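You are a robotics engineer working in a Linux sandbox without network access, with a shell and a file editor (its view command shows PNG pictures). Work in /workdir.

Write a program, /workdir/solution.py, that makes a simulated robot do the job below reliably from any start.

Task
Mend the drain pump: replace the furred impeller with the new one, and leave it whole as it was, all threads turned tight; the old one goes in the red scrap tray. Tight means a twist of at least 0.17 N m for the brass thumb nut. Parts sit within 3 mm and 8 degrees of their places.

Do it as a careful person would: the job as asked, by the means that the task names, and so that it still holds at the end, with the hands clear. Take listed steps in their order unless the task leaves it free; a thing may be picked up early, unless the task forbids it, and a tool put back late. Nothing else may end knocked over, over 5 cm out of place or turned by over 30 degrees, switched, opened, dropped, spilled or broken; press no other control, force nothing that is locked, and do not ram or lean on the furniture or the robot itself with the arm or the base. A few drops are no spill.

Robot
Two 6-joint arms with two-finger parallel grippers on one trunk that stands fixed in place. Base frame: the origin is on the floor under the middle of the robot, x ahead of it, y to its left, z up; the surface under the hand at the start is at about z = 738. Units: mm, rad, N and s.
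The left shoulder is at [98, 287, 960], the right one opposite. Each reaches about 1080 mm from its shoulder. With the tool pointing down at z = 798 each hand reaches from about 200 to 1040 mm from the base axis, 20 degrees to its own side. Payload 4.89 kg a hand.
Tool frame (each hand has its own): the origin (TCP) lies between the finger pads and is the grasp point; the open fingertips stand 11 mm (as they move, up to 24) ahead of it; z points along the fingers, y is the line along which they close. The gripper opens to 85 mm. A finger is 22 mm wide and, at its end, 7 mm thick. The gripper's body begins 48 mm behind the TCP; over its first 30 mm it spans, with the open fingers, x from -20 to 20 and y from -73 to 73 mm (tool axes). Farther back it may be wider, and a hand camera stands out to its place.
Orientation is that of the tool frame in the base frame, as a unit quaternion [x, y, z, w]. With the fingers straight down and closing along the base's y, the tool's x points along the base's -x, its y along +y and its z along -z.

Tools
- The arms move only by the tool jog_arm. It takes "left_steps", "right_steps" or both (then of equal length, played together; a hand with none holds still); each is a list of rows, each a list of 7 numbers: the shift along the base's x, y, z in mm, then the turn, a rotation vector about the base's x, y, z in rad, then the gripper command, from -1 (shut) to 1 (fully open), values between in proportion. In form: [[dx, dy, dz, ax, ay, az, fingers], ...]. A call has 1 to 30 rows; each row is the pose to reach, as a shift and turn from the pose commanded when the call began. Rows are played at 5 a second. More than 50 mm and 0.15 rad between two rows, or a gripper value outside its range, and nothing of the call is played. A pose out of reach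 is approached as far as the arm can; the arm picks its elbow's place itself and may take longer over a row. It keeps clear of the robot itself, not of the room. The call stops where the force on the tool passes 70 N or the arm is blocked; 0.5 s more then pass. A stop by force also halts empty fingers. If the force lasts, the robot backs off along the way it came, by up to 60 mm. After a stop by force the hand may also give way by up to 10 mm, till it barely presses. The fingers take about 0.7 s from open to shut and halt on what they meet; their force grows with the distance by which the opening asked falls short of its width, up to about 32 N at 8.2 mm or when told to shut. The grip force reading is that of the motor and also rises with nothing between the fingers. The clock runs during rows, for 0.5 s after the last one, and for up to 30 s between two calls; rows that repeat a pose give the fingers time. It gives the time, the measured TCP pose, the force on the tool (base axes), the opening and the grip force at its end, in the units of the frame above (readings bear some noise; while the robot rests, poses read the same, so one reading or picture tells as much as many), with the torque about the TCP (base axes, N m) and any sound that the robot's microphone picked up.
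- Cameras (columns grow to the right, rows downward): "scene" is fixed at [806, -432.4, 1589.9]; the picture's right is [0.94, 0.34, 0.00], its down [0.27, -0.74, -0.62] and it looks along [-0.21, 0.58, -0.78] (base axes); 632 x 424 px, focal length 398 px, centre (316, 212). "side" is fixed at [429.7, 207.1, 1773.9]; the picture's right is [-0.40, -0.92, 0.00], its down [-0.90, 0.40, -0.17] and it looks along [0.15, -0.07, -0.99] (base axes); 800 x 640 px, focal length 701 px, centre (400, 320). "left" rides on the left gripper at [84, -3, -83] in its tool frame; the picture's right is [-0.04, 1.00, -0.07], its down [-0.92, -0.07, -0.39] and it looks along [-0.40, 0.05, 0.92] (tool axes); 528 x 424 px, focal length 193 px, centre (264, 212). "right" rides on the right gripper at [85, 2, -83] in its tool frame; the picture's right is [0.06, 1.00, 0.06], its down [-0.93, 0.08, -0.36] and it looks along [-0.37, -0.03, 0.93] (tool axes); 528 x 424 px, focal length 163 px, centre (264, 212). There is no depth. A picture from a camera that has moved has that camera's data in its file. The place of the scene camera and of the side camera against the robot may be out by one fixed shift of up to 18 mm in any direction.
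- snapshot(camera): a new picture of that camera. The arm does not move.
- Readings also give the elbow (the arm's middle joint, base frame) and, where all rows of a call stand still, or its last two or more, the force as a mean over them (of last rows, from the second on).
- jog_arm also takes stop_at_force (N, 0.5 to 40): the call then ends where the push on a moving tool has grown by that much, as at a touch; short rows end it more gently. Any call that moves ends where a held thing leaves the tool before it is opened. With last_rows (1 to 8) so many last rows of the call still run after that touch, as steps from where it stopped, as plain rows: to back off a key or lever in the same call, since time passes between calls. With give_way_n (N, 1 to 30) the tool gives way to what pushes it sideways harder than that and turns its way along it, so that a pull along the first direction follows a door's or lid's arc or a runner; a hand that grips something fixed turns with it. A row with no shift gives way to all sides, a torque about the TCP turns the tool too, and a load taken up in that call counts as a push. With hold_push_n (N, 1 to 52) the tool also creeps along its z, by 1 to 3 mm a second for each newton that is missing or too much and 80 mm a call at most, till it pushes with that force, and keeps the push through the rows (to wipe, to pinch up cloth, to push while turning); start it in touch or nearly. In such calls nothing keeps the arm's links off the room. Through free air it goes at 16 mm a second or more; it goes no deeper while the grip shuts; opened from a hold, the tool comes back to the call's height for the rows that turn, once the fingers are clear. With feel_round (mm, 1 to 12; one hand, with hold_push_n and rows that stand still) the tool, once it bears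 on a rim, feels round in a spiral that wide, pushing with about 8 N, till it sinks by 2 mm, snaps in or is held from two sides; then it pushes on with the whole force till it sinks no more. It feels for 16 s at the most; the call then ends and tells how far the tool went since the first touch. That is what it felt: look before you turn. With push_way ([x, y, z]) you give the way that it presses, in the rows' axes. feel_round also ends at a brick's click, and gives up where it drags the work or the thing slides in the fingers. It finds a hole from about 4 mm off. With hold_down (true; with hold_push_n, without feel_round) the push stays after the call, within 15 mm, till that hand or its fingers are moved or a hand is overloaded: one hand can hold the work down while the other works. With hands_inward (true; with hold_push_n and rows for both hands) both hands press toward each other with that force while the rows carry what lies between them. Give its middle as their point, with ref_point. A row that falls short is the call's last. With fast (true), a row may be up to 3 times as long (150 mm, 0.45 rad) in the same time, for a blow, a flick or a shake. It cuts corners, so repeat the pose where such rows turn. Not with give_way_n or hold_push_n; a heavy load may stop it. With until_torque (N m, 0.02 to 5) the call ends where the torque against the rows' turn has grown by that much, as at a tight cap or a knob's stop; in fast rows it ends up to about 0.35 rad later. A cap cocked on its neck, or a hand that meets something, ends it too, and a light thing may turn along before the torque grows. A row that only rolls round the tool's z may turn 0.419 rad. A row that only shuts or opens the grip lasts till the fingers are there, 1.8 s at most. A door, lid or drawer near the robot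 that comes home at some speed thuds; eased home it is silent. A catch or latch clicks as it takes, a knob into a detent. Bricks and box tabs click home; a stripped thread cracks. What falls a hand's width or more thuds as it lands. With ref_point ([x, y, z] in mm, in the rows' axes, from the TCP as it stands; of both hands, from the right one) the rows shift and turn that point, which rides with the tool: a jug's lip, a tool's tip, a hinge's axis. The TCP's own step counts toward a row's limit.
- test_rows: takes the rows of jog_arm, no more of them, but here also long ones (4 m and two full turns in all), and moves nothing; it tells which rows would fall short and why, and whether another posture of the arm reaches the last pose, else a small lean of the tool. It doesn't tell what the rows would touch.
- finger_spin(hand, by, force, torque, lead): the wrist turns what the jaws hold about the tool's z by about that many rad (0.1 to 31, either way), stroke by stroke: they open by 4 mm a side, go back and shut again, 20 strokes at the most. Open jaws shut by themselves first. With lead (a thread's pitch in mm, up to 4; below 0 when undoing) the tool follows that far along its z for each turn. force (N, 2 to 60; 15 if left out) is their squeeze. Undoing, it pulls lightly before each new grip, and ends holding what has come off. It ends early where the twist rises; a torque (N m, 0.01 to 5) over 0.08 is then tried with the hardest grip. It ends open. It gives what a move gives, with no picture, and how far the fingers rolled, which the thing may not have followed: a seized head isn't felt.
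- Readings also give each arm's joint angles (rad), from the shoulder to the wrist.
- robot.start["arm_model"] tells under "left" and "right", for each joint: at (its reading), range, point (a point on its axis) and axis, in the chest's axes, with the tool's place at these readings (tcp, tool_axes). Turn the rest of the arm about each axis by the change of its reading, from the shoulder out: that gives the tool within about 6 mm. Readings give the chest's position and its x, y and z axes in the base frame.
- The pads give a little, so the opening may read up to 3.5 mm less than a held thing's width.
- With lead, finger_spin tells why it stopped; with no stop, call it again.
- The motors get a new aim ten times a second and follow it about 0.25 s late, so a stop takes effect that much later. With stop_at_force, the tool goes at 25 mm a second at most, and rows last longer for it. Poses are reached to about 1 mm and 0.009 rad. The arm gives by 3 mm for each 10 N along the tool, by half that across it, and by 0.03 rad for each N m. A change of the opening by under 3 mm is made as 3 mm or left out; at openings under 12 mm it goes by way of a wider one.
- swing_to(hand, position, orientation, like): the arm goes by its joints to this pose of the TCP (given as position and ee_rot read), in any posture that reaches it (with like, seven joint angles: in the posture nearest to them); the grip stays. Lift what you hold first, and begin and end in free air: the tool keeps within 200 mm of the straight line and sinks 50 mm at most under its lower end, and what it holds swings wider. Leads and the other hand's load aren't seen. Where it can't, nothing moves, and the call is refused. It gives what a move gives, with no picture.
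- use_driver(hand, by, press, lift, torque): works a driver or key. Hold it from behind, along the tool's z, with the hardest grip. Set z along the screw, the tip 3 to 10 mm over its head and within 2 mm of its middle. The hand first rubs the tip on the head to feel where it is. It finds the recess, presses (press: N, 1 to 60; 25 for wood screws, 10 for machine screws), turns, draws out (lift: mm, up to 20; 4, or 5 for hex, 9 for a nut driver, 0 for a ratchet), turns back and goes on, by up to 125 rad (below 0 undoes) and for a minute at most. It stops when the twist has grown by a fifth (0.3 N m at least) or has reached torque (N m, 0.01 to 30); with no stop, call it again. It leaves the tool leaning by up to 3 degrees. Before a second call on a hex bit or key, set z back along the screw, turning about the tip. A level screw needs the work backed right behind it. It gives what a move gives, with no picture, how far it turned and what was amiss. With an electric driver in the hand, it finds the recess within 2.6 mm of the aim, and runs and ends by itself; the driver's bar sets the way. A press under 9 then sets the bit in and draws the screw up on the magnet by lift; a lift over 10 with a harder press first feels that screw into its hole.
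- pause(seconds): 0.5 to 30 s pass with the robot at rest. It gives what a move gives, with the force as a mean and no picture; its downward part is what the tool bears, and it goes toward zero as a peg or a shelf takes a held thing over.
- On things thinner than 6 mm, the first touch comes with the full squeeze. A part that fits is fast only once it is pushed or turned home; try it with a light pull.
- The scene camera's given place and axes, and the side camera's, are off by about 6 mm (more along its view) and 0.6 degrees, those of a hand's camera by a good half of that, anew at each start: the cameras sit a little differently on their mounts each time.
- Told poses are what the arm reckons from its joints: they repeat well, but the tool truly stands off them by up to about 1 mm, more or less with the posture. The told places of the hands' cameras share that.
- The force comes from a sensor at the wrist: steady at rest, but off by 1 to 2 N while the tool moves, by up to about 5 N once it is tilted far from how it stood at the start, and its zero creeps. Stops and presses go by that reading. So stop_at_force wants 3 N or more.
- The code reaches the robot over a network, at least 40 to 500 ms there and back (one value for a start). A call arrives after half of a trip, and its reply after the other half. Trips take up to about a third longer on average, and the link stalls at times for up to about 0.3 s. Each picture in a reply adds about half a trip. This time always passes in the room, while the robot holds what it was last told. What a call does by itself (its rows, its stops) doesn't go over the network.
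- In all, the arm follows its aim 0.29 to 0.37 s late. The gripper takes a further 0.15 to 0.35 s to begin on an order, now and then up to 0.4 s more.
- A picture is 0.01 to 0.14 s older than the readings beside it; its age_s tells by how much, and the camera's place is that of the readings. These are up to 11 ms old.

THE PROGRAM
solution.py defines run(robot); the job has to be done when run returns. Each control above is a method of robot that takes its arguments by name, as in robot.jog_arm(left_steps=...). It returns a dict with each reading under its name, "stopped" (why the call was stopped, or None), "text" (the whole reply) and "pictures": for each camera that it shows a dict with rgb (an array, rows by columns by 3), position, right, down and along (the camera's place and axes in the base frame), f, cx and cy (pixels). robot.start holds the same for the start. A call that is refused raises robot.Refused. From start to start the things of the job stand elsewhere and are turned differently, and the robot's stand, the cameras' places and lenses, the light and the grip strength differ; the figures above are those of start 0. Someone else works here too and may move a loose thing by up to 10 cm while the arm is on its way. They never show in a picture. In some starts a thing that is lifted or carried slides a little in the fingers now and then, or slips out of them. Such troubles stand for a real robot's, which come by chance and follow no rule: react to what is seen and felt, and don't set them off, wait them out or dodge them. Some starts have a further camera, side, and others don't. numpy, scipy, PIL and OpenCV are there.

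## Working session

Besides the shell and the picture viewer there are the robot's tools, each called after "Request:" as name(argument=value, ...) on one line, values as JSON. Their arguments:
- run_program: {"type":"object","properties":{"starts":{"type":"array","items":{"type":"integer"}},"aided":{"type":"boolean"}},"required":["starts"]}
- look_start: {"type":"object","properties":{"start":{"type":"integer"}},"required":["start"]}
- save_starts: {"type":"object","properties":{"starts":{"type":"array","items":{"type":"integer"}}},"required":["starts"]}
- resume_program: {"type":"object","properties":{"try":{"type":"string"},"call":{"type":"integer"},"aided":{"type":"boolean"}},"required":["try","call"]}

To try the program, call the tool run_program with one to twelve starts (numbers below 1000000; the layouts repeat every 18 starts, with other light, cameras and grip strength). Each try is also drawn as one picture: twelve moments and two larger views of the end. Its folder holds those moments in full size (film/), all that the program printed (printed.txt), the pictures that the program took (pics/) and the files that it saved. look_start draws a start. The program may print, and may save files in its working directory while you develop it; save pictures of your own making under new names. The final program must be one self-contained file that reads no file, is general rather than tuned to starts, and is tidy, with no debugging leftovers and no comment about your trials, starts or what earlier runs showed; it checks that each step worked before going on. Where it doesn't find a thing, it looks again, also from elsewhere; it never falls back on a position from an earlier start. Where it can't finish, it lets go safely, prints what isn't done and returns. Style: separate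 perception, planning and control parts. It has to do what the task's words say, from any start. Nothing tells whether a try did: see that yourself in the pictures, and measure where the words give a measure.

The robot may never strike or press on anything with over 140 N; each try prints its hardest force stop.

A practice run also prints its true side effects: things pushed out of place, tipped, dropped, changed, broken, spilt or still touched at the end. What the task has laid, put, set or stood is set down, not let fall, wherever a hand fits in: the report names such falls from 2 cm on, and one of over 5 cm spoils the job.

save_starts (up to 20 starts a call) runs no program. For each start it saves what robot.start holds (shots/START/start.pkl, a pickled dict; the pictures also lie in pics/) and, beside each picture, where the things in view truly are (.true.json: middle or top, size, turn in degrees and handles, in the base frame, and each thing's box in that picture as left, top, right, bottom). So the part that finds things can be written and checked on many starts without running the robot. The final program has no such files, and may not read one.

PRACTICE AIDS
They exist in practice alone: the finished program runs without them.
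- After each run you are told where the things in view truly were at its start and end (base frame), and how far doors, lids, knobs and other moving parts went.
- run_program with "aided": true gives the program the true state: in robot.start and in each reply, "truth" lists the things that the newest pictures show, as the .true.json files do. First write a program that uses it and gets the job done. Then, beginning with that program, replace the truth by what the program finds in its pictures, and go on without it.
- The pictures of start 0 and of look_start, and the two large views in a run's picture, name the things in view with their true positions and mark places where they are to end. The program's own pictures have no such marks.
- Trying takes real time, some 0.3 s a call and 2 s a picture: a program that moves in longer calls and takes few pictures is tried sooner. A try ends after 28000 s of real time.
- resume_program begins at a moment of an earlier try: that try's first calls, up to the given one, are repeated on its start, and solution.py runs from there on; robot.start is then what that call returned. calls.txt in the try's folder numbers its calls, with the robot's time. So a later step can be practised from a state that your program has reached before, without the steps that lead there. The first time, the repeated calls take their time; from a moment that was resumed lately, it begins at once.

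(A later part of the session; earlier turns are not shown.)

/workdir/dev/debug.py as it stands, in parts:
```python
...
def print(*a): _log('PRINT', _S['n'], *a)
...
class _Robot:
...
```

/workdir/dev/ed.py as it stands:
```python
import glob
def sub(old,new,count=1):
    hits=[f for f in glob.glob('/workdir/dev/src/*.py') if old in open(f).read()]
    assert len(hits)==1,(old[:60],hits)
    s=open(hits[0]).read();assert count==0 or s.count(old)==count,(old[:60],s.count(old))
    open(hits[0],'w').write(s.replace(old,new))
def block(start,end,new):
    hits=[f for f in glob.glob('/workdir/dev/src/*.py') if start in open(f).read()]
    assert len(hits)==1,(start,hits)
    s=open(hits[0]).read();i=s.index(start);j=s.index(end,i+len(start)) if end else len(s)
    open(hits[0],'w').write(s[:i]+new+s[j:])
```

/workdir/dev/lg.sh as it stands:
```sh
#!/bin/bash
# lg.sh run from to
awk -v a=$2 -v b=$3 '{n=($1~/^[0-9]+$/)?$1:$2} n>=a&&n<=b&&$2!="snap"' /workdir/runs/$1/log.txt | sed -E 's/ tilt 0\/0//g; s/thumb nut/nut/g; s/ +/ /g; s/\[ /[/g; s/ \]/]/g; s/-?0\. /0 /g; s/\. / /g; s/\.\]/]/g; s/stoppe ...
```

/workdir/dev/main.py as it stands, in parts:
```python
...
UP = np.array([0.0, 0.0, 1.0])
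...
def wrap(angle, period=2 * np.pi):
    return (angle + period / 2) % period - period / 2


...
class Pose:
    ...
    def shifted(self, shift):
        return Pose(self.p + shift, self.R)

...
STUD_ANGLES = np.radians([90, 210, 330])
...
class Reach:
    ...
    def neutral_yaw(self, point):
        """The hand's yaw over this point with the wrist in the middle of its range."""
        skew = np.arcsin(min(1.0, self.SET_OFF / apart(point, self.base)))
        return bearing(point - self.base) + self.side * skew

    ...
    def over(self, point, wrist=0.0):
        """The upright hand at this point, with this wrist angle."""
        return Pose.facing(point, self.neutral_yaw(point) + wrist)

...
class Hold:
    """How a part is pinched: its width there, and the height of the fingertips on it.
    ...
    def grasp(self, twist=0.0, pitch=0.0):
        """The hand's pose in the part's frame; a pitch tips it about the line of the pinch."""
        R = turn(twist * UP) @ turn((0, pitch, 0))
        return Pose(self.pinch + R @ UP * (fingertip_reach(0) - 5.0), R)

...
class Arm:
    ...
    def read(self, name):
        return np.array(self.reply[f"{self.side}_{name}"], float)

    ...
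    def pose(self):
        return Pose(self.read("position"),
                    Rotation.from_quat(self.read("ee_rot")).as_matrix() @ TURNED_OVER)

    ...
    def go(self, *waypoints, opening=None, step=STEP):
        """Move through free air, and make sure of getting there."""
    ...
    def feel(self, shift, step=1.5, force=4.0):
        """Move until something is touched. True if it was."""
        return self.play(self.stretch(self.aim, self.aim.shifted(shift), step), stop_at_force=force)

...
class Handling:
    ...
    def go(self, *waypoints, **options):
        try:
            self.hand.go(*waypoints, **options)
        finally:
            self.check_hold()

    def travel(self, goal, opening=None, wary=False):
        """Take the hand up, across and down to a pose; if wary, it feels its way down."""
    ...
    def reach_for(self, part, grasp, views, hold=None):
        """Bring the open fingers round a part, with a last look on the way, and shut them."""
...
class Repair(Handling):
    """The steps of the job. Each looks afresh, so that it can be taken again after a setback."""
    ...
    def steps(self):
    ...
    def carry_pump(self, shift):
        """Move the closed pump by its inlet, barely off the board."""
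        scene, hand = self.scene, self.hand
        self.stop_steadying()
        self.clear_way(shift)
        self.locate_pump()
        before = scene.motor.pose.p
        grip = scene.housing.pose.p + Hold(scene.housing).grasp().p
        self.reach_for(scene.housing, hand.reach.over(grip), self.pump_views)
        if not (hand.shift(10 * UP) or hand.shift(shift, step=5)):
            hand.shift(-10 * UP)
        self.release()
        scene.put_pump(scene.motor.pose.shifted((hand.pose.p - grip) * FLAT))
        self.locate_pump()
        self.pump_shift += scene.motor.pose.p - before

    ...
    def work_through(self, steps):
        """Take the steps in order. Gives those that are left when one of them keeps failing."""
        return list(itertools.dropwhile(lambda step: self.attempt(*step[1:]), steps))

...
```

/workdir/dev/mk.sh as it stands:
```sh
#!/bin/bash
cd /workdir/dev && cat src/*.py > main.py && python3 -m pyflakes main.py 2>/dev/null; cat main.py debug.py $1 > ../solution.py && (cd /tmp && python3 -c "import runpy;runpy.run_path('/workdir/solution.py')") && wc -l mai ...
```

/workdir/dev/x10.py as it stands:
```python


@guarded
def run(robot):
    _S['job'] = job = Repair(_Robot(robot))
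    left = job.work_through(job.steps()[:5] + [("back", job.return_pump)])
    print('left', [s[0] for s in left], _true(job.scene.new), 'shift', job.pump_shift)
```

```bash
cd /workdir/dev; ./lg.sh 035_start24 1120 1201 210
```

```text
 1120 t2535 l 2 [0.1 -0.1 -2.6 0 0 0 -0.2] -> [783.5 90.9 909.1] w0.25 F [0.1 -1.7 -0.3] T 0.01 o 34.0 g 0.1 H24
 1121 t2538 l 8 [0 0 -22 0 0 0 -0.2] stop_at_force=5 -> [784.4 91.5 887.1] w0.25 F [0.2 -1.1 -0.8] T 0.03 o 34.0 g 0.0 H25
 1122 t2539 l 2 [0 0 0 0 0 0 -0.2] -> [783.9 91.4 886.6] w0.25 F [0.5 -1.2 -0.6] T 0.03 o 34.0 g 0.1 H25
 1123 t2541 l 1 [0 0 0 0 0 0 -1] -> [784.1 89.9 887.2] w0.25 F [0.4 -3.5 -0.9] T 0.24 o 23.1 g 68.9 H24
 1124 t2543 l 1 [0 0 0 0 0 -0.1 -1] -> [784.2 90 887.2] w0.22 F [1.8 -4.6 -0.6] T 0.65 o 23.1 g 68.9 H25
 1125 t2544 l 1 [0 0 0 0 0 0 -0.2] -> [783.7 91.4 886.8] w0.20 F [0.8 -1.4 -0.9] T 0.0 o 32.8 g 0.1 H24
 1126 t2546 l 4 [0 0 25 0 0 0 -0.2] -> [783.9 91.6 911.9] w0.20 F [0.6 -1.8 -1.5] T -0.03 o 32.8 g 0.0 H24
STEP 1126 t2546 return_pump
 1127 t2549 r 7 [0 0 22.9 0 0 0 -1] -> [735.2 72.7 797.5] w-1.71 F [-0.3 -0.4 -0.1] T 0.07 o 0.0 g 55.3 H-2
 1128 t2551 r 4 [-55.2 -40.8 58.2 0 0 0 -1] -> [680 32.2 855.5] w-1.73 F [0.2 0.1 -0.8] T 0.05 o 0.0 g 55.1 H-1
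 1129 t2558 r 29 [-259.9 -581.9 234.3 0.9 0.8 -2.7 -1] -> [419.6 -549.8 1090.2] w-0.00 F [0 0.2 -1.1] T 0.01 o 0.0 g 55.1 H-1
 1130 t2559 l 2 [0 0 1.8 0 0 0 -0.2] -> [784.2 91.4 913.4] w0.20 F [0.4 -1.2 -1.3] T -0.04 o 32.8 g 0.0 H-1
 1131 t2562 l 8 [43.9 23.3 0 0 0 0.8 0.6] -> [828.6 114.5 913.5] w0.99 F [0.4 -1 -1] T -0.01 o 70.0 g 0.0 H-1
 1133 t2565 l 6 [0 0 0 0 0 -2 0.6] -> [828.4 114.5 913.3] w-1.00 F [0.2 -0.7 -0.9] T 0.01 o 70.0 g 0.1 H-1
SEE 1134 track_pump 0.6s True 0.78 pump [828 113.7 749.1] err [0 0.7 -0.9] yaw 0.1 | 0.75 housing [828.2 114.8 820.9] err [0.2 0.8 -1.3] yaw 0.3 | 0.80 nut [869.9 87.5 853.3] err [-0.1 0.5 0.3] yaw 0.0 | 0.76 n
 1135 t2570 l 11 [0.3 1 -5.2 0 0 1 0.2] -> [828.5 115.5 907.8] w-0.01 F [0.5 -1.2 -0.9] T -0.01 o 50.0 g 0.0 H-1
SEE 1136 confirm 0.1s True 0.72 housing [828.2 114.9 820.9] err [0.2 0.9 -1.3] yaw 0.2
 1137 t2572 l 2 [0 0 -3 0 0 0 0.2] -> [828.8 115.5 905.1] w-0.01 F [0.3 -1.4 -0.1] T -0.01 o 50.0 g 0.0 H-1
 1138 t2575 l 8 [0 0 -22 0 0 0 0.2] stop_at_force=5 -> [828.8 115.7 886.1] w-0.01 F [0.8 -0.9 -0.2] T -0.01 o 50.0 g 0.6 H-1 STOP 8 the force on the tool changed by as much as was asked
PRINT 1138 setback: the fingers met something on their way to the housing
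 1139 t2577 l 1 [0 0 0 0 0 0 0.4] -> [828.7 115.4 885.8] w-0.01 F [0 -3 -2.1] T 0.03 o 58.0 g 0.0 H-1
 1140 t2579 l 4 [0 0 25 0 0 0 0.4] -> [828.8 115.7 911.1] w-0.01 F [0.8 -0.9 -1.7] T -0.03 o 58.0 g 0.0 H-1
 1141 t2580 l 2 [0 0 2.8 0 0 0 0.4] -> [828.7 115.7 914.4] w-0.01 F [0.8 -1.6 -1.5] T -0.02 o 58.0 g 0.1 H-1
 1142 t2584 l 9 [-0.2 -1.1 0 0 0 -1 0.6] -> [828.3 114.7 913.9] w-1.00 F [0.6 -1.8 -1.4] T -0.03 o 70.0 g 0.1 H-1
 1144 t2587 l 6 [0 0 0 0 0 2 0.6] -> [828.6 114.6 914.2] w0.99 F [0.5 -0.8 -1.6] T -0.03 o 70.0 g 0.1 H-1
SEE 1145 track_pump 0.6s True 0.78 pump [828.2 113.8 749.1] err [0.2 0.8 -0.9] yaw 0.1 | 0.75 housing [828.5 114.9 820.7] err [0.5 0.9 -1.5] yaw 0.3 | 0.83 nut [870.3 87.7 853.2] err [0.3 0.7 0.2] yaw 0.0 | 0.7
 1146 t2591 l 11 [0.5 1.2 -5.4 0 0 -1 0.2] -> [828.8 115.7 908.4] w0.00 F [0.4 -0.7 -0.9] T 0.0 o 50.0 g 0.1 H-1
SEE 1147 confirm 0.1s True 0.71 housing [828.4 114.9 820.6] err [0.4 0.9 -1.6] yaw 0.3
 1148 t2594 l 2 [-0.1 0 -3.1 0 0 0 0.2] -> [828.8 115.4 905.2] w0.00 F [0.3 -1.3 -0.7] T 0.01 o 50.0 g 0.0 H-1
 1149 t2597 l 8 [0 0 -22 0 0 0 0.2] stop_at_force=5 -> [829 115.6 886] w0.00 F [0.4 -1.3 0.3] T 0.0 o 50.0 g 0.4 H-1 STOP 8 the force on the tool changed by as much as was asked
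PRINT 1149 setback: the fingers met something on their way to the housing
 1150 t2598 l 1 [0 0 0 0 0 0 0.4] -> [828.9 115.2 885.7] w0.00 F [0.4 -3 -1.8] T 0.03 o 58.0 g 0.0 H-1
 1151 t2600 l 4 [0 0 25 0 0 0 0.4] -> [829.1 115.8 911] w0.00 F [0 -0.9 -1.5] T -0.01 o 58.0 g 0.1 H-1
 1152 t2602 l 2 [0 0 2.9 0 0 0 0.4] -> [829.2 115.7 914.1] w0.00 F [0.7 -1.3 -1.1] T -0.03 o 58.0 g 0.1 H-1
 1153 t2605 l 9 [-0.2 -1.1 0 0 0 1 0.6] -> [829 114.9 914.3] w1.00 F [0.6 -1.5 -1.4] T -0.02 o 70.0 g 0.1 H-1
 1155 t2608 l 6 [0 0 0 0 0 -2 0.6] -> [828.7 114.6 913.6] w-1.01 F [1 -1.2 -1] T -0.02 o 70.0 g 0.0 H-1
SEE 1156 track_pump 0.6s True 0.79 pump [828 113.9 749.1] err [0 0.9 -0.9] yaw 0.1 | 0.75 housing [828.2 115 821.1] err [0.2 1 -1.1] yaw 0.3 | 0.82 nut [870.1 87.7 853.5] err [0.1 0.7 0.5] yaw 0.0 | 0.76 nut [8
 1157 t2612 l 11 [0 1.2 -5 0 0 1 0.2] -> [828.1 115.8 908.8] w0.00 F [1.1 -1 -0.5] T -0.02 o 50.0 g 0.1 H-1
SEE 1158 confirm 0.1s True 0.71 housing [828.2 114.9 820.9] err [0.2 0.9 -1.2] yaw 0.3
 1159 t2615 l 2 [0 -0.1 -3.1 0 0 0 0.2] -> [828.1 115.6 905.7] w0.00 F [0.7 -1.1 -0.4] T 0.01 o 50.0 g 0.1 H-1
 1160 t2618 l 8 [0 0 -22 0 0 0 0.2] stop_at_force=5 -> [828.2 115.9 886] w0.00 F [-0.6 -2.2 3.9] T 0.01 o 50.0 g 0.8 H-1
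 1161 t2619 l 2 [0 0 0 0 0 0 0.2] -> [828.2 115.8 885.9] w0.00 F [-0.2 -2 3.8] T 0.02 o 50.0 g 0.6 H-1
 1162 t2621 l 1 [0 0 0 0 0 0 -1] -> [828 114.4 885.3] w0.00 F [-1.6 -3.3 3.1] T 0.03 o 31.6 g 68.8 H-1
 1163 t2624 l 8 [0 0 10 0 0 0 -1] -> [829.2 115.5 889.4] w-0.01 F [0.5 -1.6 -14.2] T -0.02 o 31.3 g 68.7 H-1
 1164 t2627 l 14 [55.5 -22.3 0 0 0 0 -1] -> [858.9 103.7 899.2] w0.00 F [1.1 -1.9 0.2] T -0.03 o 0.0 g 55.2 H-1 STOP 8 the held thing left the tool
 1165 t2629 l 1 [0 0 0 0 0 0 0.2] -> [858.5 104.2 899.1] w0.00 F [0.6 -1.6 -0.7] T -0.01 o 49.1 g 0.0 H-1
 1166 t2631 l 4 [0 0 25 0 0 0 0.2] -> [858.5 104.3 924.4] w0.00 F [1.1 -1.1 -2] T -0.03 o 49.1 g 0.1 H-1
 1167 t2635 l 11 [-0.6 -0.5 -10.3 0 0 1 0.6] -> [858.7 104.1 914.1] w1.00 F [0.6 -1.8 -0.9] T -0.01 o 70.0 g 0.1 H-1
 1169 t2638 l 6 [0 0 0 0 0 -2 0.6] -> [858.7 104.1 914.1] w-1.00 F [0.1 -1.5 -0.3] T -0.02 o 70.0 g 0.2 H-1
SEE 1170 track_pump 0.6s True 0.79 pump [848.7 107.3 749.1] err [0.7 0.3 -0.9] yaw -0.2 | 0.76 housing [848.8 108.4 821] err [-0.2 1.4 -1.2] yaw 0.0 | 0.80 nut [890.1 80.3 853.7] err [0.1 0.3 0.7] yaw -0.0 | 0.
PRINT 1170 setback: the pump did not come along
 1171 t2641 l 1 [0 0 0 0 0 0 0.8] -> [858.7 104.1 914.2] w-1.00 F [0.1 -1.1 -0.4] T -0.03 o 78.0 g 0.1 H-1
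 1172 t2643 l 4 [0 0 25 0 0 0 0.8] -> [858.3 104.2 938.9] w-1.00 F [0.6 -1.3 -1.5] T -0.02 o 78.0 g 0.0 H-1
 1173 t2644 l 2 [-9.6 4.1 -25 0 0 0 0.6] -> [848.9 108.2 914.2] w-1.00 F [0.9 -1.8 -0.8] T -0.01 o 70.0 g 0.1 H-1
 1175 t2647 l 6 [0 0 0 0 0 2 0.6] -> [848.8 108.1 914.2] w1.00 F [0.6 -1.1 -0.8] T -0.01 o 70.0 g 0.1 H-1
SEE 1176 track_pump 0.6s True 0.77 pump [848.6 107.1 749.1] err [0.6 0.1 -0.9] yaw -0.2 | 0.75 housing [848.8 108.2 821.2] err [-0.2 1.2 -1] yaw 0.1 | 0.83 nut [890 79.9 853.7] err [0 -0.1 0.7] yaw 0.0 | 0.81 n
 1177 t2652 l 11 [0.1 0.9 -4.9 0 0 -1 0.2] -> [849 109.2 909] w0.00 F [0.6 -1.3 -0.9] T -0.01 o 49.1 g 0.0 H-1
SEE 1178 confirm 0.1s True 0.71 housing [848.9 108.3 821.2] err [-0.1 1.3 -1] yaw 0.0
 1179 t2654 l 2 [0 0 -3 0 0 0 0.2] -> [849.1 109.1 906.1] w0.00 F [0.6 -1.2 -0.5] T -0.01 o 49.1 g 0.1 H-1
 1180 t2657 l 8 [0 0 -22 0 0 0 0.2] stop_at_force=5 -> [848.9 108.8 886.4] w0.00 F [0 -1.9 2.9] T 0.0 o 49.1 g 0.9 H-1
 1181 t2659 l 2 [0 0 0 0 0 0 0.2] -> [848.9 108.8 886.4] w0.00 F [-0.2 -1.9 3] T 0.02 o 49.1 g 1.0 H-1
 1182 t2661 l 1 [0 0 0 0 0 0 -1] -> [848.7 108 884.7] w0.00 F [0.1 -4.5 0.6] T 0.15 o 31.3 g 68.3 H-0
 1183 t2664 l 8 [0 0 10 0 0 0 -1] -> [849.1 109.1 889.8] w0.00 F [0.2 -1.5 -14.1] T -0.03 o 31.3 g 68.6 H-1
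 1184 t2668 l 10 [34.8 -15.7 0 0 0 0 -1] -> [883.3 93.4 894.7] w0.01 F [0.1 -1.4 -14.4] T -0.04 o 31.3 g 68.7 H-1
 1185 t2671 l 8 [0 0 -10 0 0 0 -1] -> [882.8 93.9 885] w0.01 F [0.4 -1 -12] T -0.04 o 31.3 g 68.6 H-1
 1186 t2673 l 1 [0 0 0 0 0 0 0.2] -> [882.5 92.8 885.1] w0.01 F [0.6 -1.3 -1.2] T -0.01 o 50.0 g 0.0 H-1
 1187 t2675 l 4 [0 0 25 0 0 0 0.2] -> [882.9 93.3 909.8] w0.01 F [0.6 -1.8 -2] T -0.01 o 50.0 g 0.1 H-0
 1188 t2676 l 2 [0 0 4.9 0 0 0 0.2] -> [882.7 93.3 914.9] w0.01 F [0.7 -2.1 -1.7] T -0.03 o 50.0 g 0.1 H-0
 1189 t2679 l 9 [-1 -0.4 0 0 0 1 0.6] -> [881.9 92.8 914.8] w1.00 F [0.9 -1.3 -1.3] T -0.01 o 70.0 g 0.1 H-1
 1191 t2682 l 6 [0 0 0 0 0 -2 0.6] -> [882.1 92.6 915.1] w-1.00 F [0.4 -1.8 -1.5] T -0.02 o 70.0 g 0.0 H-1
SEE 1192 track_pump 0.6s True 0.78 pump [882.9 93.2 749.1] err [0.9 0.2 -0.9] yaw -0.5 | 0.74 housing [883.2 94.4 820.8] err [0.2 1.4 -1.4] yaw -0.1 | 0.84 nut [924.3 65.9 853.3] err [0.3 0.9 0.3] yaw -0.0 | 0.
STEP 1192 t2682 inspect
 1193 t2685 l 2 [0.2 1 0 0 0 0 0.6] -> [882.1 93.6 915.2] w-1.00 F [0.4 -1.9 -1.7] T -0.02 o 70.0 g 0.0 H-1
 1195 t2688 l 6 [0 0 0 0 0 2 0.6] -> [881.8 93.5 915.1] w1.00 F [0 -1.3 -1.4] T -0.01 o 70.0 g 0.0 H-0
SEE 1196 track_pump 0.6s True 0.77 pump [883 93.2 749.1] err [1 0.2 -0.9] yaw -0.5 | 0.74 housing [883.2 94.3 820.9] err [0.2 1.3 -1.3] yaw -0.3 | 0.80 nut [924.3 65.8 853.3] err [0.3 0.8 0.3] yaw 0.0 | 0.76 nu
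SEE 1196 confirm 0.0s True 0.74 housing [883.2 94.3 820.9] err [0.2 1.3 -1.3] yaw -0.3
SEE 1196 confirm 0.0s True 0.76 nut [924.2 65.8 853.3] err [0.2 0.8 0.3] yaw -0.0
SEE 1196 confirm 0.0s True 0.84 nut [885.8 143 853.5] err [0.8 1 0.5] yaw -0.0
SEE 1196 confirm 0.0s True 0.65 nut [838.2 71.1 853.4] err [0.2 1.1 0.4] yaw 0.0
STEP 1196 t2688 scrap_old
 1197 t2692 l 8 [-113.7 -207.7 0 0 0 -0.3 0.6] -> [767.9 -113.9 914.2] w1.00 F [0.7 -1.5 -1.7] T -0.01 o 69.5 g 0.0 H-1
 1199 t2696 l 6 [0 0 0 0 0 -2 0.6] -> [768.3 -113.9 914.7] w-1.00 F [0.3 -1.1 -1.3] T -0.03 o 70.0 g 0.1 H-0
SEE 1200 find 0.6s True 0.88 scrap tray [848 -170.1 750.1] err [1 1.9 -10.9] yaw -0.8
SEE 1200 find 0.4s True 0.65 furred impeller [841.9 -165.6 753.4] err [0.9 0.4 -0.6] yaw -0.5
STEP 1200 t2696 park
STEP 1200 t2696 withdraw
 1201 t2704 l 26 [-349.1 664.5 176.1 0 0 2.2 0.6] -> [419.5 550.9 1091.2] w-0.00 F [0.3 -1.4 -1.6] T -0.01 o 70.0 g 0.1 H-1
PRINT 1201 done: new impeller fitted, pump closed and tight, old impeller in the tray
```

```bash
cd /workdir/dev; ./lg.sh 035_start24 380 408 230; echo ...; ./lg.sh 035_start24 445 500 230 | grep -v "^ "; grep -c . ../runs/035_start444246/log.txt; ./lg.sh 035_start444246 440 450 250
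```

```text
 380 t884 l 8 [-0.1 0.1 -88.2 0 0 0.9 0.2] -> [607.7 315.7 825.6] w-0.08 F [0.6 0 0.1] T 0.0 o 50.0 g 0.3 H-1
SEE 381 confirm 0.0s True 0.85 housing [607.8 315.8 737.8] err [-0.2 0.8 -1.2] yaw -0.6
 382 t886 l 2 [0.1 0 -3.1 0 0 0 0.2] -> [607.8 315.8 822.8] w-0.08 F [0.3 -0.3 -0.1] T 0.02 o 50.0 g 0.1 H-1
 383 t889 l 8 [0 0 -22 0 0 0 0.2] stop_at_force=5 -> [607.5 315.5 800.7] w-0.08 F [0.2 -0.4 -0.3] T 0.0 o 50.0 g 0.0 H-1
 384 t891 l 2 [0 0 0 0 0 0 0.2] -> [607.5 315.5 800.4] w-0.08 F [0.3 -0.6 -0.3] T 0.0 o 50.0 g 0.1 H-1
 385 t893 l 1 [0 0 0 0 0 0 -1] -> [607.5 315.5 800.5] w-0.08 F [0.7 -0.4 0] T 0.0 o 32.5 g 66.5 H-1
 386 t895 l 4 [0 0 25 0 0 0 -1] -> [607.7 315.5 825.7] w-0.08 F [0.8 -1.1 -1.4] T 0.0 o 32.5 g 65.8 H-1
SEE 387 see_held 0.0s believed housing [608 315.6 763] err [0 0.6 -1] yaw -0.6 | seen 0.85 housing [608 315.6 763] err [0 0.6 -1] yaw -0.6 inhand [0.8 -0.2 -62.7]
 388 t898 l 7 [0 0 127.6 0 0 0 -1] -> [607.6 315.5 952.9] w-0.08 F [-0.1 -0.6 -1.7] T -0.02 o 32.5 g 66.7 H-1
 389 t902 l 12 [225.6 -207.6 -0.3 0 0 -0.2 -1] -> [833.6 108.3 952.8] w-0.03 F [-0.2 0.2 -1.6] T 0.01 o 32.5 g 66.3 H-1
SEE 390 see_held 0.0s believed housing [833.7 108.5 890.1] err [0.7 0.5 -0.1] yaw -0.5 | seen 0.73 housing [833.7 108.5 890.1] err [0.7 0.5 -0.1] yaw -0.5 inhand [0.8 -0.2 -62.7]
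 391 t905 l 4 [0 0 -31.1 0 0 0 -1] -> [833.5 108.2 921.6] w-0.03 F [0 -0.5 -0.4] T 0.01 o 32.5 g 66.8 H-1
 392 t906 l 3 [0 0 -7 0 0 0 -1] -> [833.3 108.2 914.8] w-0.03 F [0.1 -0.7 -0.5] T 0.02 o 32.5 g 66.6 H-1
 393 t910 l 30 [0 0 -34.9 0 0 0 -1] stop_at_force=4 -> [833.5 108 904.3] w-0.03 F [0.8 -0.5 0.9] T 0.02 o 31.6 g 63.6 H-1 STOP 13 the force on the tool changed by as much as was asked
 394 t912 l 21 [0 0 -24.4 0 0 0 -1] stop_at_force=4 -> [833.6 108.1 904.3] w-0.03 F [0.8 -0.3 1] T 0.04 o 31.6 g 63.5 H-1 STOP 4 the force on the tool changed by as much as was asked
 395 t914 l 4 [0.9 0 10.6 0 0 0 -1] -> [834.4 108.1 914.4] w-0.03 F [0.2 -0.7 -1.2] T 0.0 o 31.3 g 60.0 H-1
 396 t917 l 29 [0 0 -34.5 0 0 0 -1] stop_at_force=4 -> [834.2 108 904.4] w-0.03 F [0 -0.7 -0.5] T 0.02 o 31.3 g 60.0 H-1 STOP 13 the force on the tool changed by as much as was asked
 397 t919 l 21 [0 0 -24.5 0 0 0 -1] stop_at_force=4 -> [834.1 108.1 904.4] w-0.03 F [-0.2 0 -0.3] T 0.01 o 31.3 g 59.0 H-1 STOP 4 the force on the tool changed by as much as was asked
 398 t921 l 4 [-0.4 0.8 10.5 0 0 0 -1] -> [833.7 109.5 915] w-0.03 F [0.3 -0.5 -1.4] T 0.0 o 31.3 g 60.1 H-1
 399 t924 l 30 [0 0 -35.1 0 0 0 -1] stop_at_force=4 -> [833.7 109.2 904.4] w-0.03 F [0.1 -0.4 0.9] T 0.0 o 31.3 g 59.8 H-1 STOP 12 the force on the tool changed by as much as was asked
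 400 t926 l 21 [0 0 -24.5 0 0 0 -1] stop_at_force=4 -> [833.7 109.1 904.4] w-0.03 F [-0.1 0.1 2] T -0.03 o 31.3 g 59.2 H-1 STOP 4 the force on the tool changed by as much as was asked
 401 t928 l 4 [-0.9 0 10.5 0 0 0 -1] -> [832.8 109.5 914.7] w-0.03 F [0.1 -1 -0.8] T -0.02 o 31.3 g 59.9 H-1
 402 t932 l 30 [0 0 -34.8 0 0 0 -1] stop_at_force=4 -> [832.7 109.4 904.6] w-0.03 F [0.6 -0.8 -0.1] T 0.01 o 31.3 g 59.6 H-1 STOP 13 the force on the tool changed by as much as was asked
 403 t934 l 21 [0 0 -24.7 0 0 0 -1] stop_at_force=4 -> [832.7 109.2 904.6] w-0.03 F [0.2 -0.4 -0.5] T 0.0 o 31.3 g 59.4 H-1 STOP 4 the force on the tool changed by as much as was asked
 404 t936 l 4 [-0.4 -0.8 10.3 0 0 0 -1] -> [832.3 108.3 914.8] w-0.03 F [0.3 -0.3 -1.3] T 0.0 o 31.3 g 59.8 H-1
 405 t939 l 30 [0 0 -34.9 0 0 0 -1] stop_at_force=4 -> [832.4 108.2 904.5] w-0.03 F [-0.3 -0.6 -0.1] T 0.02 o 31.3 g 58.9 H-1 STOP 12 the force on the tool changed by as much as was asked
 406 t941 l 21 [0 0 -24.6 0 0 0 -1] stop_at_force=4 -> [832.4 108.1 904.5] w-0.03 F [-0.4 -0.7 0.9] T -0.01 o 31.3 g 59.1 H-1 STOP 4 the force on the tool changed by as much as was asked
 407 t943 l 4 [0.4 -0.8 10.4 0 0 0 -1] -> [833.5 107.7 914.6] w-0.03 F [0 -0.1 -1.2] T 0.0 o 31.3 g 59.9 H-1
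 408 t946 l 29 [0 0 -34.7 0 0 0 -1] stop_at_force=4 -> [833.2 107.4 904.6] w-0.03 F [0 -0.9 0.6] T 0.0 o 31.3 g 59.7 H-1 STOP 12 the force on the tool changed by as much as was asked
...
PRINT 450 setback: the housing does not go on
SEE 457 track_pump 0.3s True 0.86 pump [833.7 108 749.1] err [0.7 1 -0.9] yaw -0.5 | 0.79 new impeller [833.7 108 823.7] err [0.7 1 -0.4] yaw -0.5
SEE 461 find 107.0s True 0.83 housing [609.7 306 737.8] err [-0.3 0 -1.2] yaw -0.5
SEE 469 find 39.8s True 0.85 housing [609.5 306 737.8] err [-0.5 0 -1.2] yaw -0.5
SEE 473 confirm 0.1s True 0.87 housing [609.5 306 737.9] err [-0.5 0 -1.1] yaw -0.5
SEE 479 see_held 0.0s believed housing [609.4 306.8 762.1] err [0.4 0.8 -0.9] yaw -0.5 | seen 0.81 housing [609.4 306.8 762.1] err [0.4 0.8 -0.9] yaw -0.5 inhand [0.1 0 -63.1]
SEE 482 see_held 0.0s believed housing [833.9 108.6 890] err [0.9 0.6 -0.3] yaw -0.5 tilt 1/0 | seen 0.64 housing [833.9 108.6 890] err [0.9 0.6 -0.3] yaw -0.5 tilt 1/0 inhand [0.1 0 -63.1]
SEE 495 track_pump 0.3s True 0.81 pump [833.7 108.1 749.1] err [0.7 1.1 -0.9] yaw -0.4 | 0.82 housing [834 108.9 820.8] err [0 0.9 -1.4] yaw 0.3
SEE 495 confirm 0.0s True 0.82 housing [834 108.9 820.8] err [0 0.9 -1.4] yaw 0.3
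STEP 498 t1202 start_nut
1112
SEE 440 confirm 0.0s True 0.81 nut [791.5 349.6 751.9] err [-0.5 -0.4 1.9] yaw -0.0
 441 t832 l 2 [0 0 -2.4 0 0 0 -0.2] -> [791.5 349.9 807.4] w-0.09 F [-0.7 0.2 1.1] T -0.01 o 33.3 g 0.1 H24
 442 t834 l 8 [0 0 -22 0 0 0 -0.2] stop_at_force=5 -> [791.4 349.8 785.2] w-0.09 F [0.1 -0.6 1] T 0.0 o 33.3 g 0.1 H25
 443 t835 l 2 [0 0 0 0 0 0 -0.2] -> [791.4 349.8 785.2] w-0.09 F [0.2 -0.6 0.9] T 0.0 o 33.3 g 0.0 H25
 444 t837 l 1 [0 0 0 0 0 0 -1] -> [792.1 350 785.8] w-0.08 F [-0.2 -0.4 2.1] T -0.02 o 24.7 g 38.5 H24
 445 t838 l 4 [0 0 25 0 0 0 -1] -> [791.9 350 810.2] w-0.08 F [-0.8 -0.9 -0.4] T -0.02 o 24.7 g 38.3 H25
SEE 446 see_held 0.0s believed nut [791.3 350.1 776.3] err [0.3 0.1 2.3] yaw -0.0 | seen 0.75 nut [791.3 350.1 776.3] err [0.3 0.1 2.3] yaw -0.0 inhand [-0.9 -0.1 -33.9]
 447 t841 l 6 [0 0 113.4 0 0 0 -1] -> [791.8 349.8 924.3] w-0.08 F [-0.1 -0.3 0] T -0.02 o 24.7 g 37.5 H25
 448 t845 l 16 [32.2 -190.7 0 0 0 2.6 -1] -> [824 159.5 923.8] w2.80 F [-1.3 0 0.2] T -0.02 o 24.7 g 37.6 H25
SEE 449 see_held 0.0s believed nut [824.6 159.2 889.9] err [-0.4 1.2 1.8] yaw -0.0 | seen 0.72 nut [824.6 159.1 887.1] err [-0.4 1.1 -1] yaw -0.0 inhand [-1 0 -36.7]
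PRINT 449 setback: the nut has slid in the fingers
 450 t847 r 7 [0 0 23.6 0 0 0 -1] -> [736.8 65.3 797.9] w-1.71 F [-0.8 -1 -0.9] T -0.04 o 0.0 g 31.0 H0
```

```bash
cd /workdir/dev; cat > e12.py <<'E'
from ed import *
sub('''        """Move the closed pump by its inlet, barely off the board."""''',
    '''        """Move the closed pump by its inlet, barely off the board, the fingers between the nuts."""''')
sub('''        self.reach_for(scene.housing, hand.reach.over(grip), self.pump_views)
''','''        wrist = wrap(scene.motor.pose.yaw + STUD_ANGLES[0] - hand.reach.neutral_yaw(grip),
                     np.pi / len(STUD_ANGLES))
        self.reach_for(scene.housing, hand.reach.over(grip, wrist), self.pump_views)
''')
E
python e12.py; ./mk.sh "resume.py x10.py"; awk 'length>100' main.py; for s in 444246 6 24 42 60 78; do echo $s; ./lg.sh 034_start$s 60 110 | grep -- "-22 0 0 0 0.2" | sed 's/.*->//' | cut -c1-70; done
```

```text
2090 main.py
444246
6
 [878.9 87.5 883.3] w-0.00 F [0.1 -0.3 0.4] T 0.01 o 49.7 g 0.0 H-0
 [825.8 108.8 883.2] w0.00 F [0 -0.3 0.8] T -0.01 o 49.7 g 0.0 H0
24
 [879.1 87.9 883.6] w-0.00 F [0 -0.3 0] T 0.0 o 49.1 g 0.1 H-1
 [825.1 110.1 884] w-0.01 F [0.4 -0.3 0.8] T -0.01 o 49.6 g 0.1 H-1
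42
 [878.7 87.2 883.4] w-0.00 F [-0.7 -0.3 0.4] T -0.03 o 49.7 g 0.1 H0
 [824 108.3 883.6] w-0.00 F [0.3 0.6 -0.9] T 0.01 o 49.2 g 0.1 H-0
60
 [879.3 88.2 883.5] w-0.00 F [0.1 0.2 0.1] T 0.01 o 48.8 g 0.1 H0
 [824.7 109.8 883.4] w-0.00 F [-0.2 0.1 0.2] T 0.0 o 49.6 g 0.0 H0
78
 [879.1 86.8 882.8] w-0.00 F [0.4 0 0.1] T 0.0 o 49.6 g 0.0 H-0
 [824.4 109.2 882.6] w0.00 F [-0.1 -0.3 0.7] T 0.01 o 49.1 g 0.0 H-0
```

Request:
run_program(starts=[24,42,78], aided=true)

```text
start 24: the program ran to its end; ended at 340 s after 144 calls; force stops 0; side effects: none; picture: runs/036_start24/film.png
truly, at the start (base frame, mm): pump motor middle [879.0, 87.0, 808.0], turned -118.0 degrees; pump housing middle [879.0, 87.0, 848.0], turned -118.0 degrees; new impeller middle [712.0, 62.0, 763.0], turned 28.0 degrees; brass thumb nut middle [923.0, 64.0, 863.0], turned -52.0 degrees; brass thumb nut middle [877.0, 137.0, 864.0], turned 143.0 degrees; brass thumb nut middle [837.0, 61.0, 863.0], turned -153.0 degrees; furred impeller middle [879.0, 87.0, 837.0], turned -118.0 degrees; drain scrap top [844.0, -174.0, 754.0], turned -19.0 degrees; drain pump work board middle [858.0, 108.0, 744.0], turned -86.0 degrees
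truly, at the end (base frame, mm): pump motor middle [880.0, 88.0, 808.0], turned -118.0 degrees; pump housing middle [881.0, 88.0, 848.0], turned -118.0 degrees; new impeller middle [845.0, 311.0, 763.0], turned -14.0 degrees; brass thumb nut middle [923.0, 64.0, 863.0], turned -52.0 degrees; brass thumb nut middle [878.0, 137.0, 864.0], turned 143.0 degrees; brass thumb nut middle [837.0, 61.0, 863.0], turned -153.0 degrees; furred impeller middle [880.0, 88.0, 837.0], turned -118.0 degrees; drain scrap top [844.0, -174.0, 754.0], turned -19.0 degrees; drain pump work board middle [858.0, 108.0, 744.0], turned -86.0 degrees; drain pump leaflet middle [1142.0, 44.0, 871.0], turned -86.0 degrees; red scrap tray middle [844.0, -174.0, 763.0], turned -19.0 degrees
144 left [] new impeller [845.9 311.4 750. ] err [0.9 0.4 0. ] yaw -0.5 tilt 0/0 shift [0.6 0.  0. ]

start 42: the program ran to its end; ended at 193 s after 110 calls; force stops 0; side effects: none; picture: runs/036_start42/film.png
truly, at the start (base frame, mm): pump motor middle [879.0, 88.0, 808.0], turned -118.0 degrees; pump housing middle [879.0, 87.0, 848.0], turned -118.0 degrees; new impeller middle [712.0, 62.0, 763.0], turned 28.0 degrees; brass thumb nut middle [923.0, 64.0, 863.0], turned -52.0 degrees; brass thumb nut middle [877.0, 137.0, 864.0], turned 143.0 degrees; brass thumb nut middle [837.0, 61.0, 863.0], turned -153.0 degrees; furred impeller middle [879.0, 88.0, 837.0], turned -118.0 degrees; drain scrap top [844.0, -174.0, 754.0], turned -19.0 degrees; red scrap tray middle [844.0, -174.0, 763.0], turned -19.0 degrees
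truly, at the end (base frame, mm): pump motor middle [880.0, 87.0, 808.0], turned -118.0 degrees; pump housing middle [881.0, 87.0, 848.0], turned -118.0 degrees; new impeller middle [849.0, 310.0, 763.0], turned 45.0 degrees; brass thumb nut middle [924.0, 64.0, 863.0], turned -52.0 degrees; brass thumb nut middle [878.0, 137.0, 864.0], turned 143.0 degrees; brass thumb nut middle [838.0, 60.0, 863.0], turned -153.0 degrees; furred impeller middle [880.0, 87.0, 837.0], turned -118.0 degrees; drain scrap top [844.0, -174.0, 754.0], turned -19.0 degrees; drain pump work board middle [858.0, 108.0, 744.0], turned -86.0 degrees; drain pump leaflet middle [1142.0, 45.0, 871.0], turned -86.0 degrees; red scrap tray middle [844.0, -174.0, 763.0], turned -19.0 degrees
110 left [] new impeller [848.8 309.8 748.9] err [-0.2 -0.2 -1.1] yaw -0.2 tilt 0/0 shift [ 0.9 -0.6 -0. ]

start 78: the program ran to its end; ended at 193 s after 110 calls; force stops 0; side effects: none; picture: runs/036_start78/film.png
truly, at the start (base frame, mm): pump motor middle [879.0, 88.0, 808.0], turned -118.0 degrees; pump housing middle [879.0, 87.0, 848.0], turned -118.0 degrees; new impeller middle [712.0, 62.0, 763.0], turned 28.0 degrees; brass thumb nut middle [923.0, 64.0, 863.0], turned -52.0 degrees; brass thumb nut middle [877.0, 137.0, 864.0], turned 143.0 degrees; brass thumb nut middle [837.0, 61.0, 863.0], turned -153.0 degrees; furred impeller middle [879.0, 88.0, 837.0], turned -118.0 degrees; drain scrap top [844.0, -174.0, 754.0], turned -19.0 degrees; red scrap tray middle [844.0, -174.0, 763.0], turned -19.0 degrees
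truly, at the end (base frame, mm): pump motor middle [880.0, 87.0, 808.0], turned -118.0 degrees; pump housing middle [881.0, 88.0, 848.0], turned -118.0 degrees; new impeller middle [846.0, 310.0, 763.0], turned 44.0 degrees; brass thumb nut middle [924.0, 64.0, 863.0], turned -52.0 degrees; brass thumb nut middle [878.0, 137.0, 864.0], turned 143.0 degrees; brass thumb nut middle [838.0, 61.0, 863.0], turned -153.0 degrees; furred impeller middle [880.0, 87.0, 837.0], turned -118.0 degrees; drain scrap top [844.0, -174.0, 754.0], turned -19.0 degrees; drain pump work board middle [858.0, 108.0, 744.0], turned -86.0 degrees; drain pump leaflet middle [1142.0, 45.0, 871.0], turned -86.0 degrees; red scrap tray middle [844.0, -174.0, 763.0], turned -19.0 degrees
110 left [] new impeller [845.6 310.3 749.3] err [-0.4  0.3 -0.7] yaw 0.5 tilt 0/0 shift [ 1.  -0.3  0. ]
```

```bash
cd /workdir/dev; r=$(ls ../runs | tail -1 | cut -c1-3); for s in 24 42 78; do echo $r $s; ./lg.sh ${r}_start$s 60 110 | grep -- "-22 0 0 0 0.2" | sed 's/.*->//' | cut -c1-70; done
```

```text
036 24
036 42
 [878.5 87 883.3] w-0.26 F [-0.4 0 -0.1] T 0.01 o 49.9 g 0.0 H-0
 [824.6 108.6 883.5] w-0.27 F [-1 0.2 -0.1] T 0.02 o 49.7 g 0.1 H0
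036 78
 [878.8 87.4 883.5] w-0.25 F [0.2 0 0.4] T 0.01 o 49.6 g 0.1 H0
 [825.2 110.4 882.2] w-0.26 F [0.1 -0.7 0] T 0.01 o 49.1 g 0.2 H0
```

```bash
cd /workdir/dev; ./lg.sh 036_start24 44 100 220 | grep -v "^ "; cat > x11.py <<'E'


@guarded
def run(robot):
    _S['job'] = job = Repair(_Robot(robot)); scene, hand = job.scene, job.hand
    job.work_through(job.steps()[:2])
    grip = scene.housing.pose.p + Hold(scene.housing).grasp().p
    wrist = wrap(scene.motor.pose.yaw + STUD_ANGLES[0] - hand.reach.neutral_yaw(grip), np.pi / 3)
    for off in (0, 0.2, 0.35, 0.52, -0.2, -0.52):
        g = hand.reach.over(grip, wrist + off)
        job.travel(g.shifted(22 * UP), Hold(scene.housing).opening)
        met = hand.feel(-22 * UP, step=3, force=5)
        print('off', off, 'met', met, 'short by', round(hand.pose.p[2] - grip[2], 1), hand.read('contact_force'))
        hand.go(hand.aim.shifted(25 * UP))
E
./mk.sh "resume.py x11.py"
```

```text
SEE 51 find 0.7s True 0.72 new impeller [712.9 62.8 749.3] err [0.9 0.8 -0.7] yaw -0.8
SEE 53 confirm 0.0s True 0.78 new impeller [712.9 62.8 749.5] err [0.9 0.8 -0.5] yaw -0.5
SEE 59 see_held 0.0s believed new impeller [712.5 62.6 774.8] err [0.5 0.6 4.8] yaw 0.6 | seen 0.65 new impeller [712.3 62.7 769.7] err [0.3 0.7 -1.2] yaw -2.0 tilt 2/0 inhand [0 0.1 -44.2]
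SEE 75 find 52.2s True 0.74 new impeller [849.3 279 749.8] err [0.3 1 -0.2] yaw -0.7
SEE 83 find 12.3s True 0.80 new impeller [849 278.8 749.9] err [0 0.8 -0.1] yaw -0.8
SEE 87 confirm 0.0s True 0.72 new impeller [849.1 278.8 750] err [0.1 0.8 0] yaw -0.8
SEE 93 see_held 0.0s believed new impeller [849.5 278.5 774.8] err [0.5 0.5 -0.2] yaw -0.8 | seen 0.61 new impeller [849.5 278.5 774.8] err [0.5 0.5 -0.2] yaw -0.8 inhand [0.3 0 -39.2]
2090 main.py
```

Request:
run_program(starts=[24], aided=true)

```text
start 24: the program ran to its end; ended at 115 s after 48 calls; force stops 0; side effects: the hand isn't clear of drain housing; picture: runs/037_start24/film.png
truly, at the start (base frame, mm): pump motor middle [879.0, 87.0, 808.0], turned -118.0 degrees; pump housing middle [879.0, 87.0, 848.0], turned -118.0 degrees; new impeller middle [712.0, 62.0, 763.0], turned 28.0 degrees; brass thumb nut middle [923.0, 64.0, 863.0], turned -52.0 degrees; brass thumb nut middle [877.0, 137.0, 864.0], turned 143.0 degrees; brass thumb nut middle [837.0, 61.0, 863.0], turned -153.0 degrees; furred impeller middle [879.0, 87.0, 837.0], turned -118.0 degrees; drain scrap top [844.0, -174.0, 754.0], turned -19.0 degrees; drain pump work board middle [858.0, 108.0, 744.0], turned -86.0 degrees
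truly, at the end (base frame, mm): pump motor middle [879.0, 87.0, 808.0], turned -118.0 degrees; pump housing middle [879.0, 87.0, 848.0], turned -118.0 degrees; new impeller middle [712.0, 62.0, 763.0], turned 28.0 degrees; brass thumb nut middle [923.0, 64.0, 863.0], turned -52.0 degrees; brass thumb nut middle [877.0, 137.0, 864.0], turned 144.0 degrees; brass thumb nut middle [837.0, 61.0, 863.0], turned -153.0 degrees; furred impeller middle [879.0, 87.0, 837.0], turned -118.0 degrees; drain scrap top [844.0, -174.0, 754.0], turned -19.0 degrees; drain pump work board middle [858.0, 108.0, 744.0], turned -86.0 degrees; drain pump leaflet middle [1142.0, 44.0, 871.0], turned -86.0 degrees; red scrap tray middle [844.0, -174.0, 763.0], turned -19.0 degrees
27 off 0 met False short by -0.0 [0.4 0.4 0.4]
31 off 0.2 met False short by -0.4 [ 0.1 -0.2  0.1]
35 off 0.35 met False short by 1.0 [-0.2 -1.2  2.7]
39 off 0.52 met False short by 0.6 [ 0.2 -0.5  1.7]
43 off -0.2 met False short by -0.7 [0.1 0.1 0.4]
47 off -0.52 met False short by 0.4 [0.7 0.5 1.3]
```

```bash
cd /workdir/dev; ./mk.sh; cp main.py ../solution.py; rm -rf src_038; cp -r src src_038; md5sum main.py ../solution.py; awk 'length>100' ../solution.py | wc -l; grep -n "open(\|pickle\|truth\|_log\|imwrite" ../solution.py; head -30 ../solution.py
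```

```text
2090 main.py
16285cab8c51896529623641cb4a8d4d  main.py
16285cab8c51896529623641cb4a8d4d  ../solution.py
0
"""Mend the drain pump: swap its furred impeller for the new one and close it up again.

The file has five parts: geometry, models of the things, perception, planning and control.
The job's steps at the end tie them together. Units are mm, rad, N and N m.
"""
import functools
import itertools

import cv2
import numpy as np
from scipy.spatial import ConvexHull
from scipy.spatial.distance import cdist
from scipy.spatial.transform import Rotation


class Setback(Exception):
    """A step did not work out; it may be tried again."""


# ======================================================================================
# Geometry
# ======================================================================================

UP = np.array([0.0, 0.0, 1.0])
FLAT = np.array([1.0, 1.0, 0.0])


def first(pair):
    return pair[0]
```

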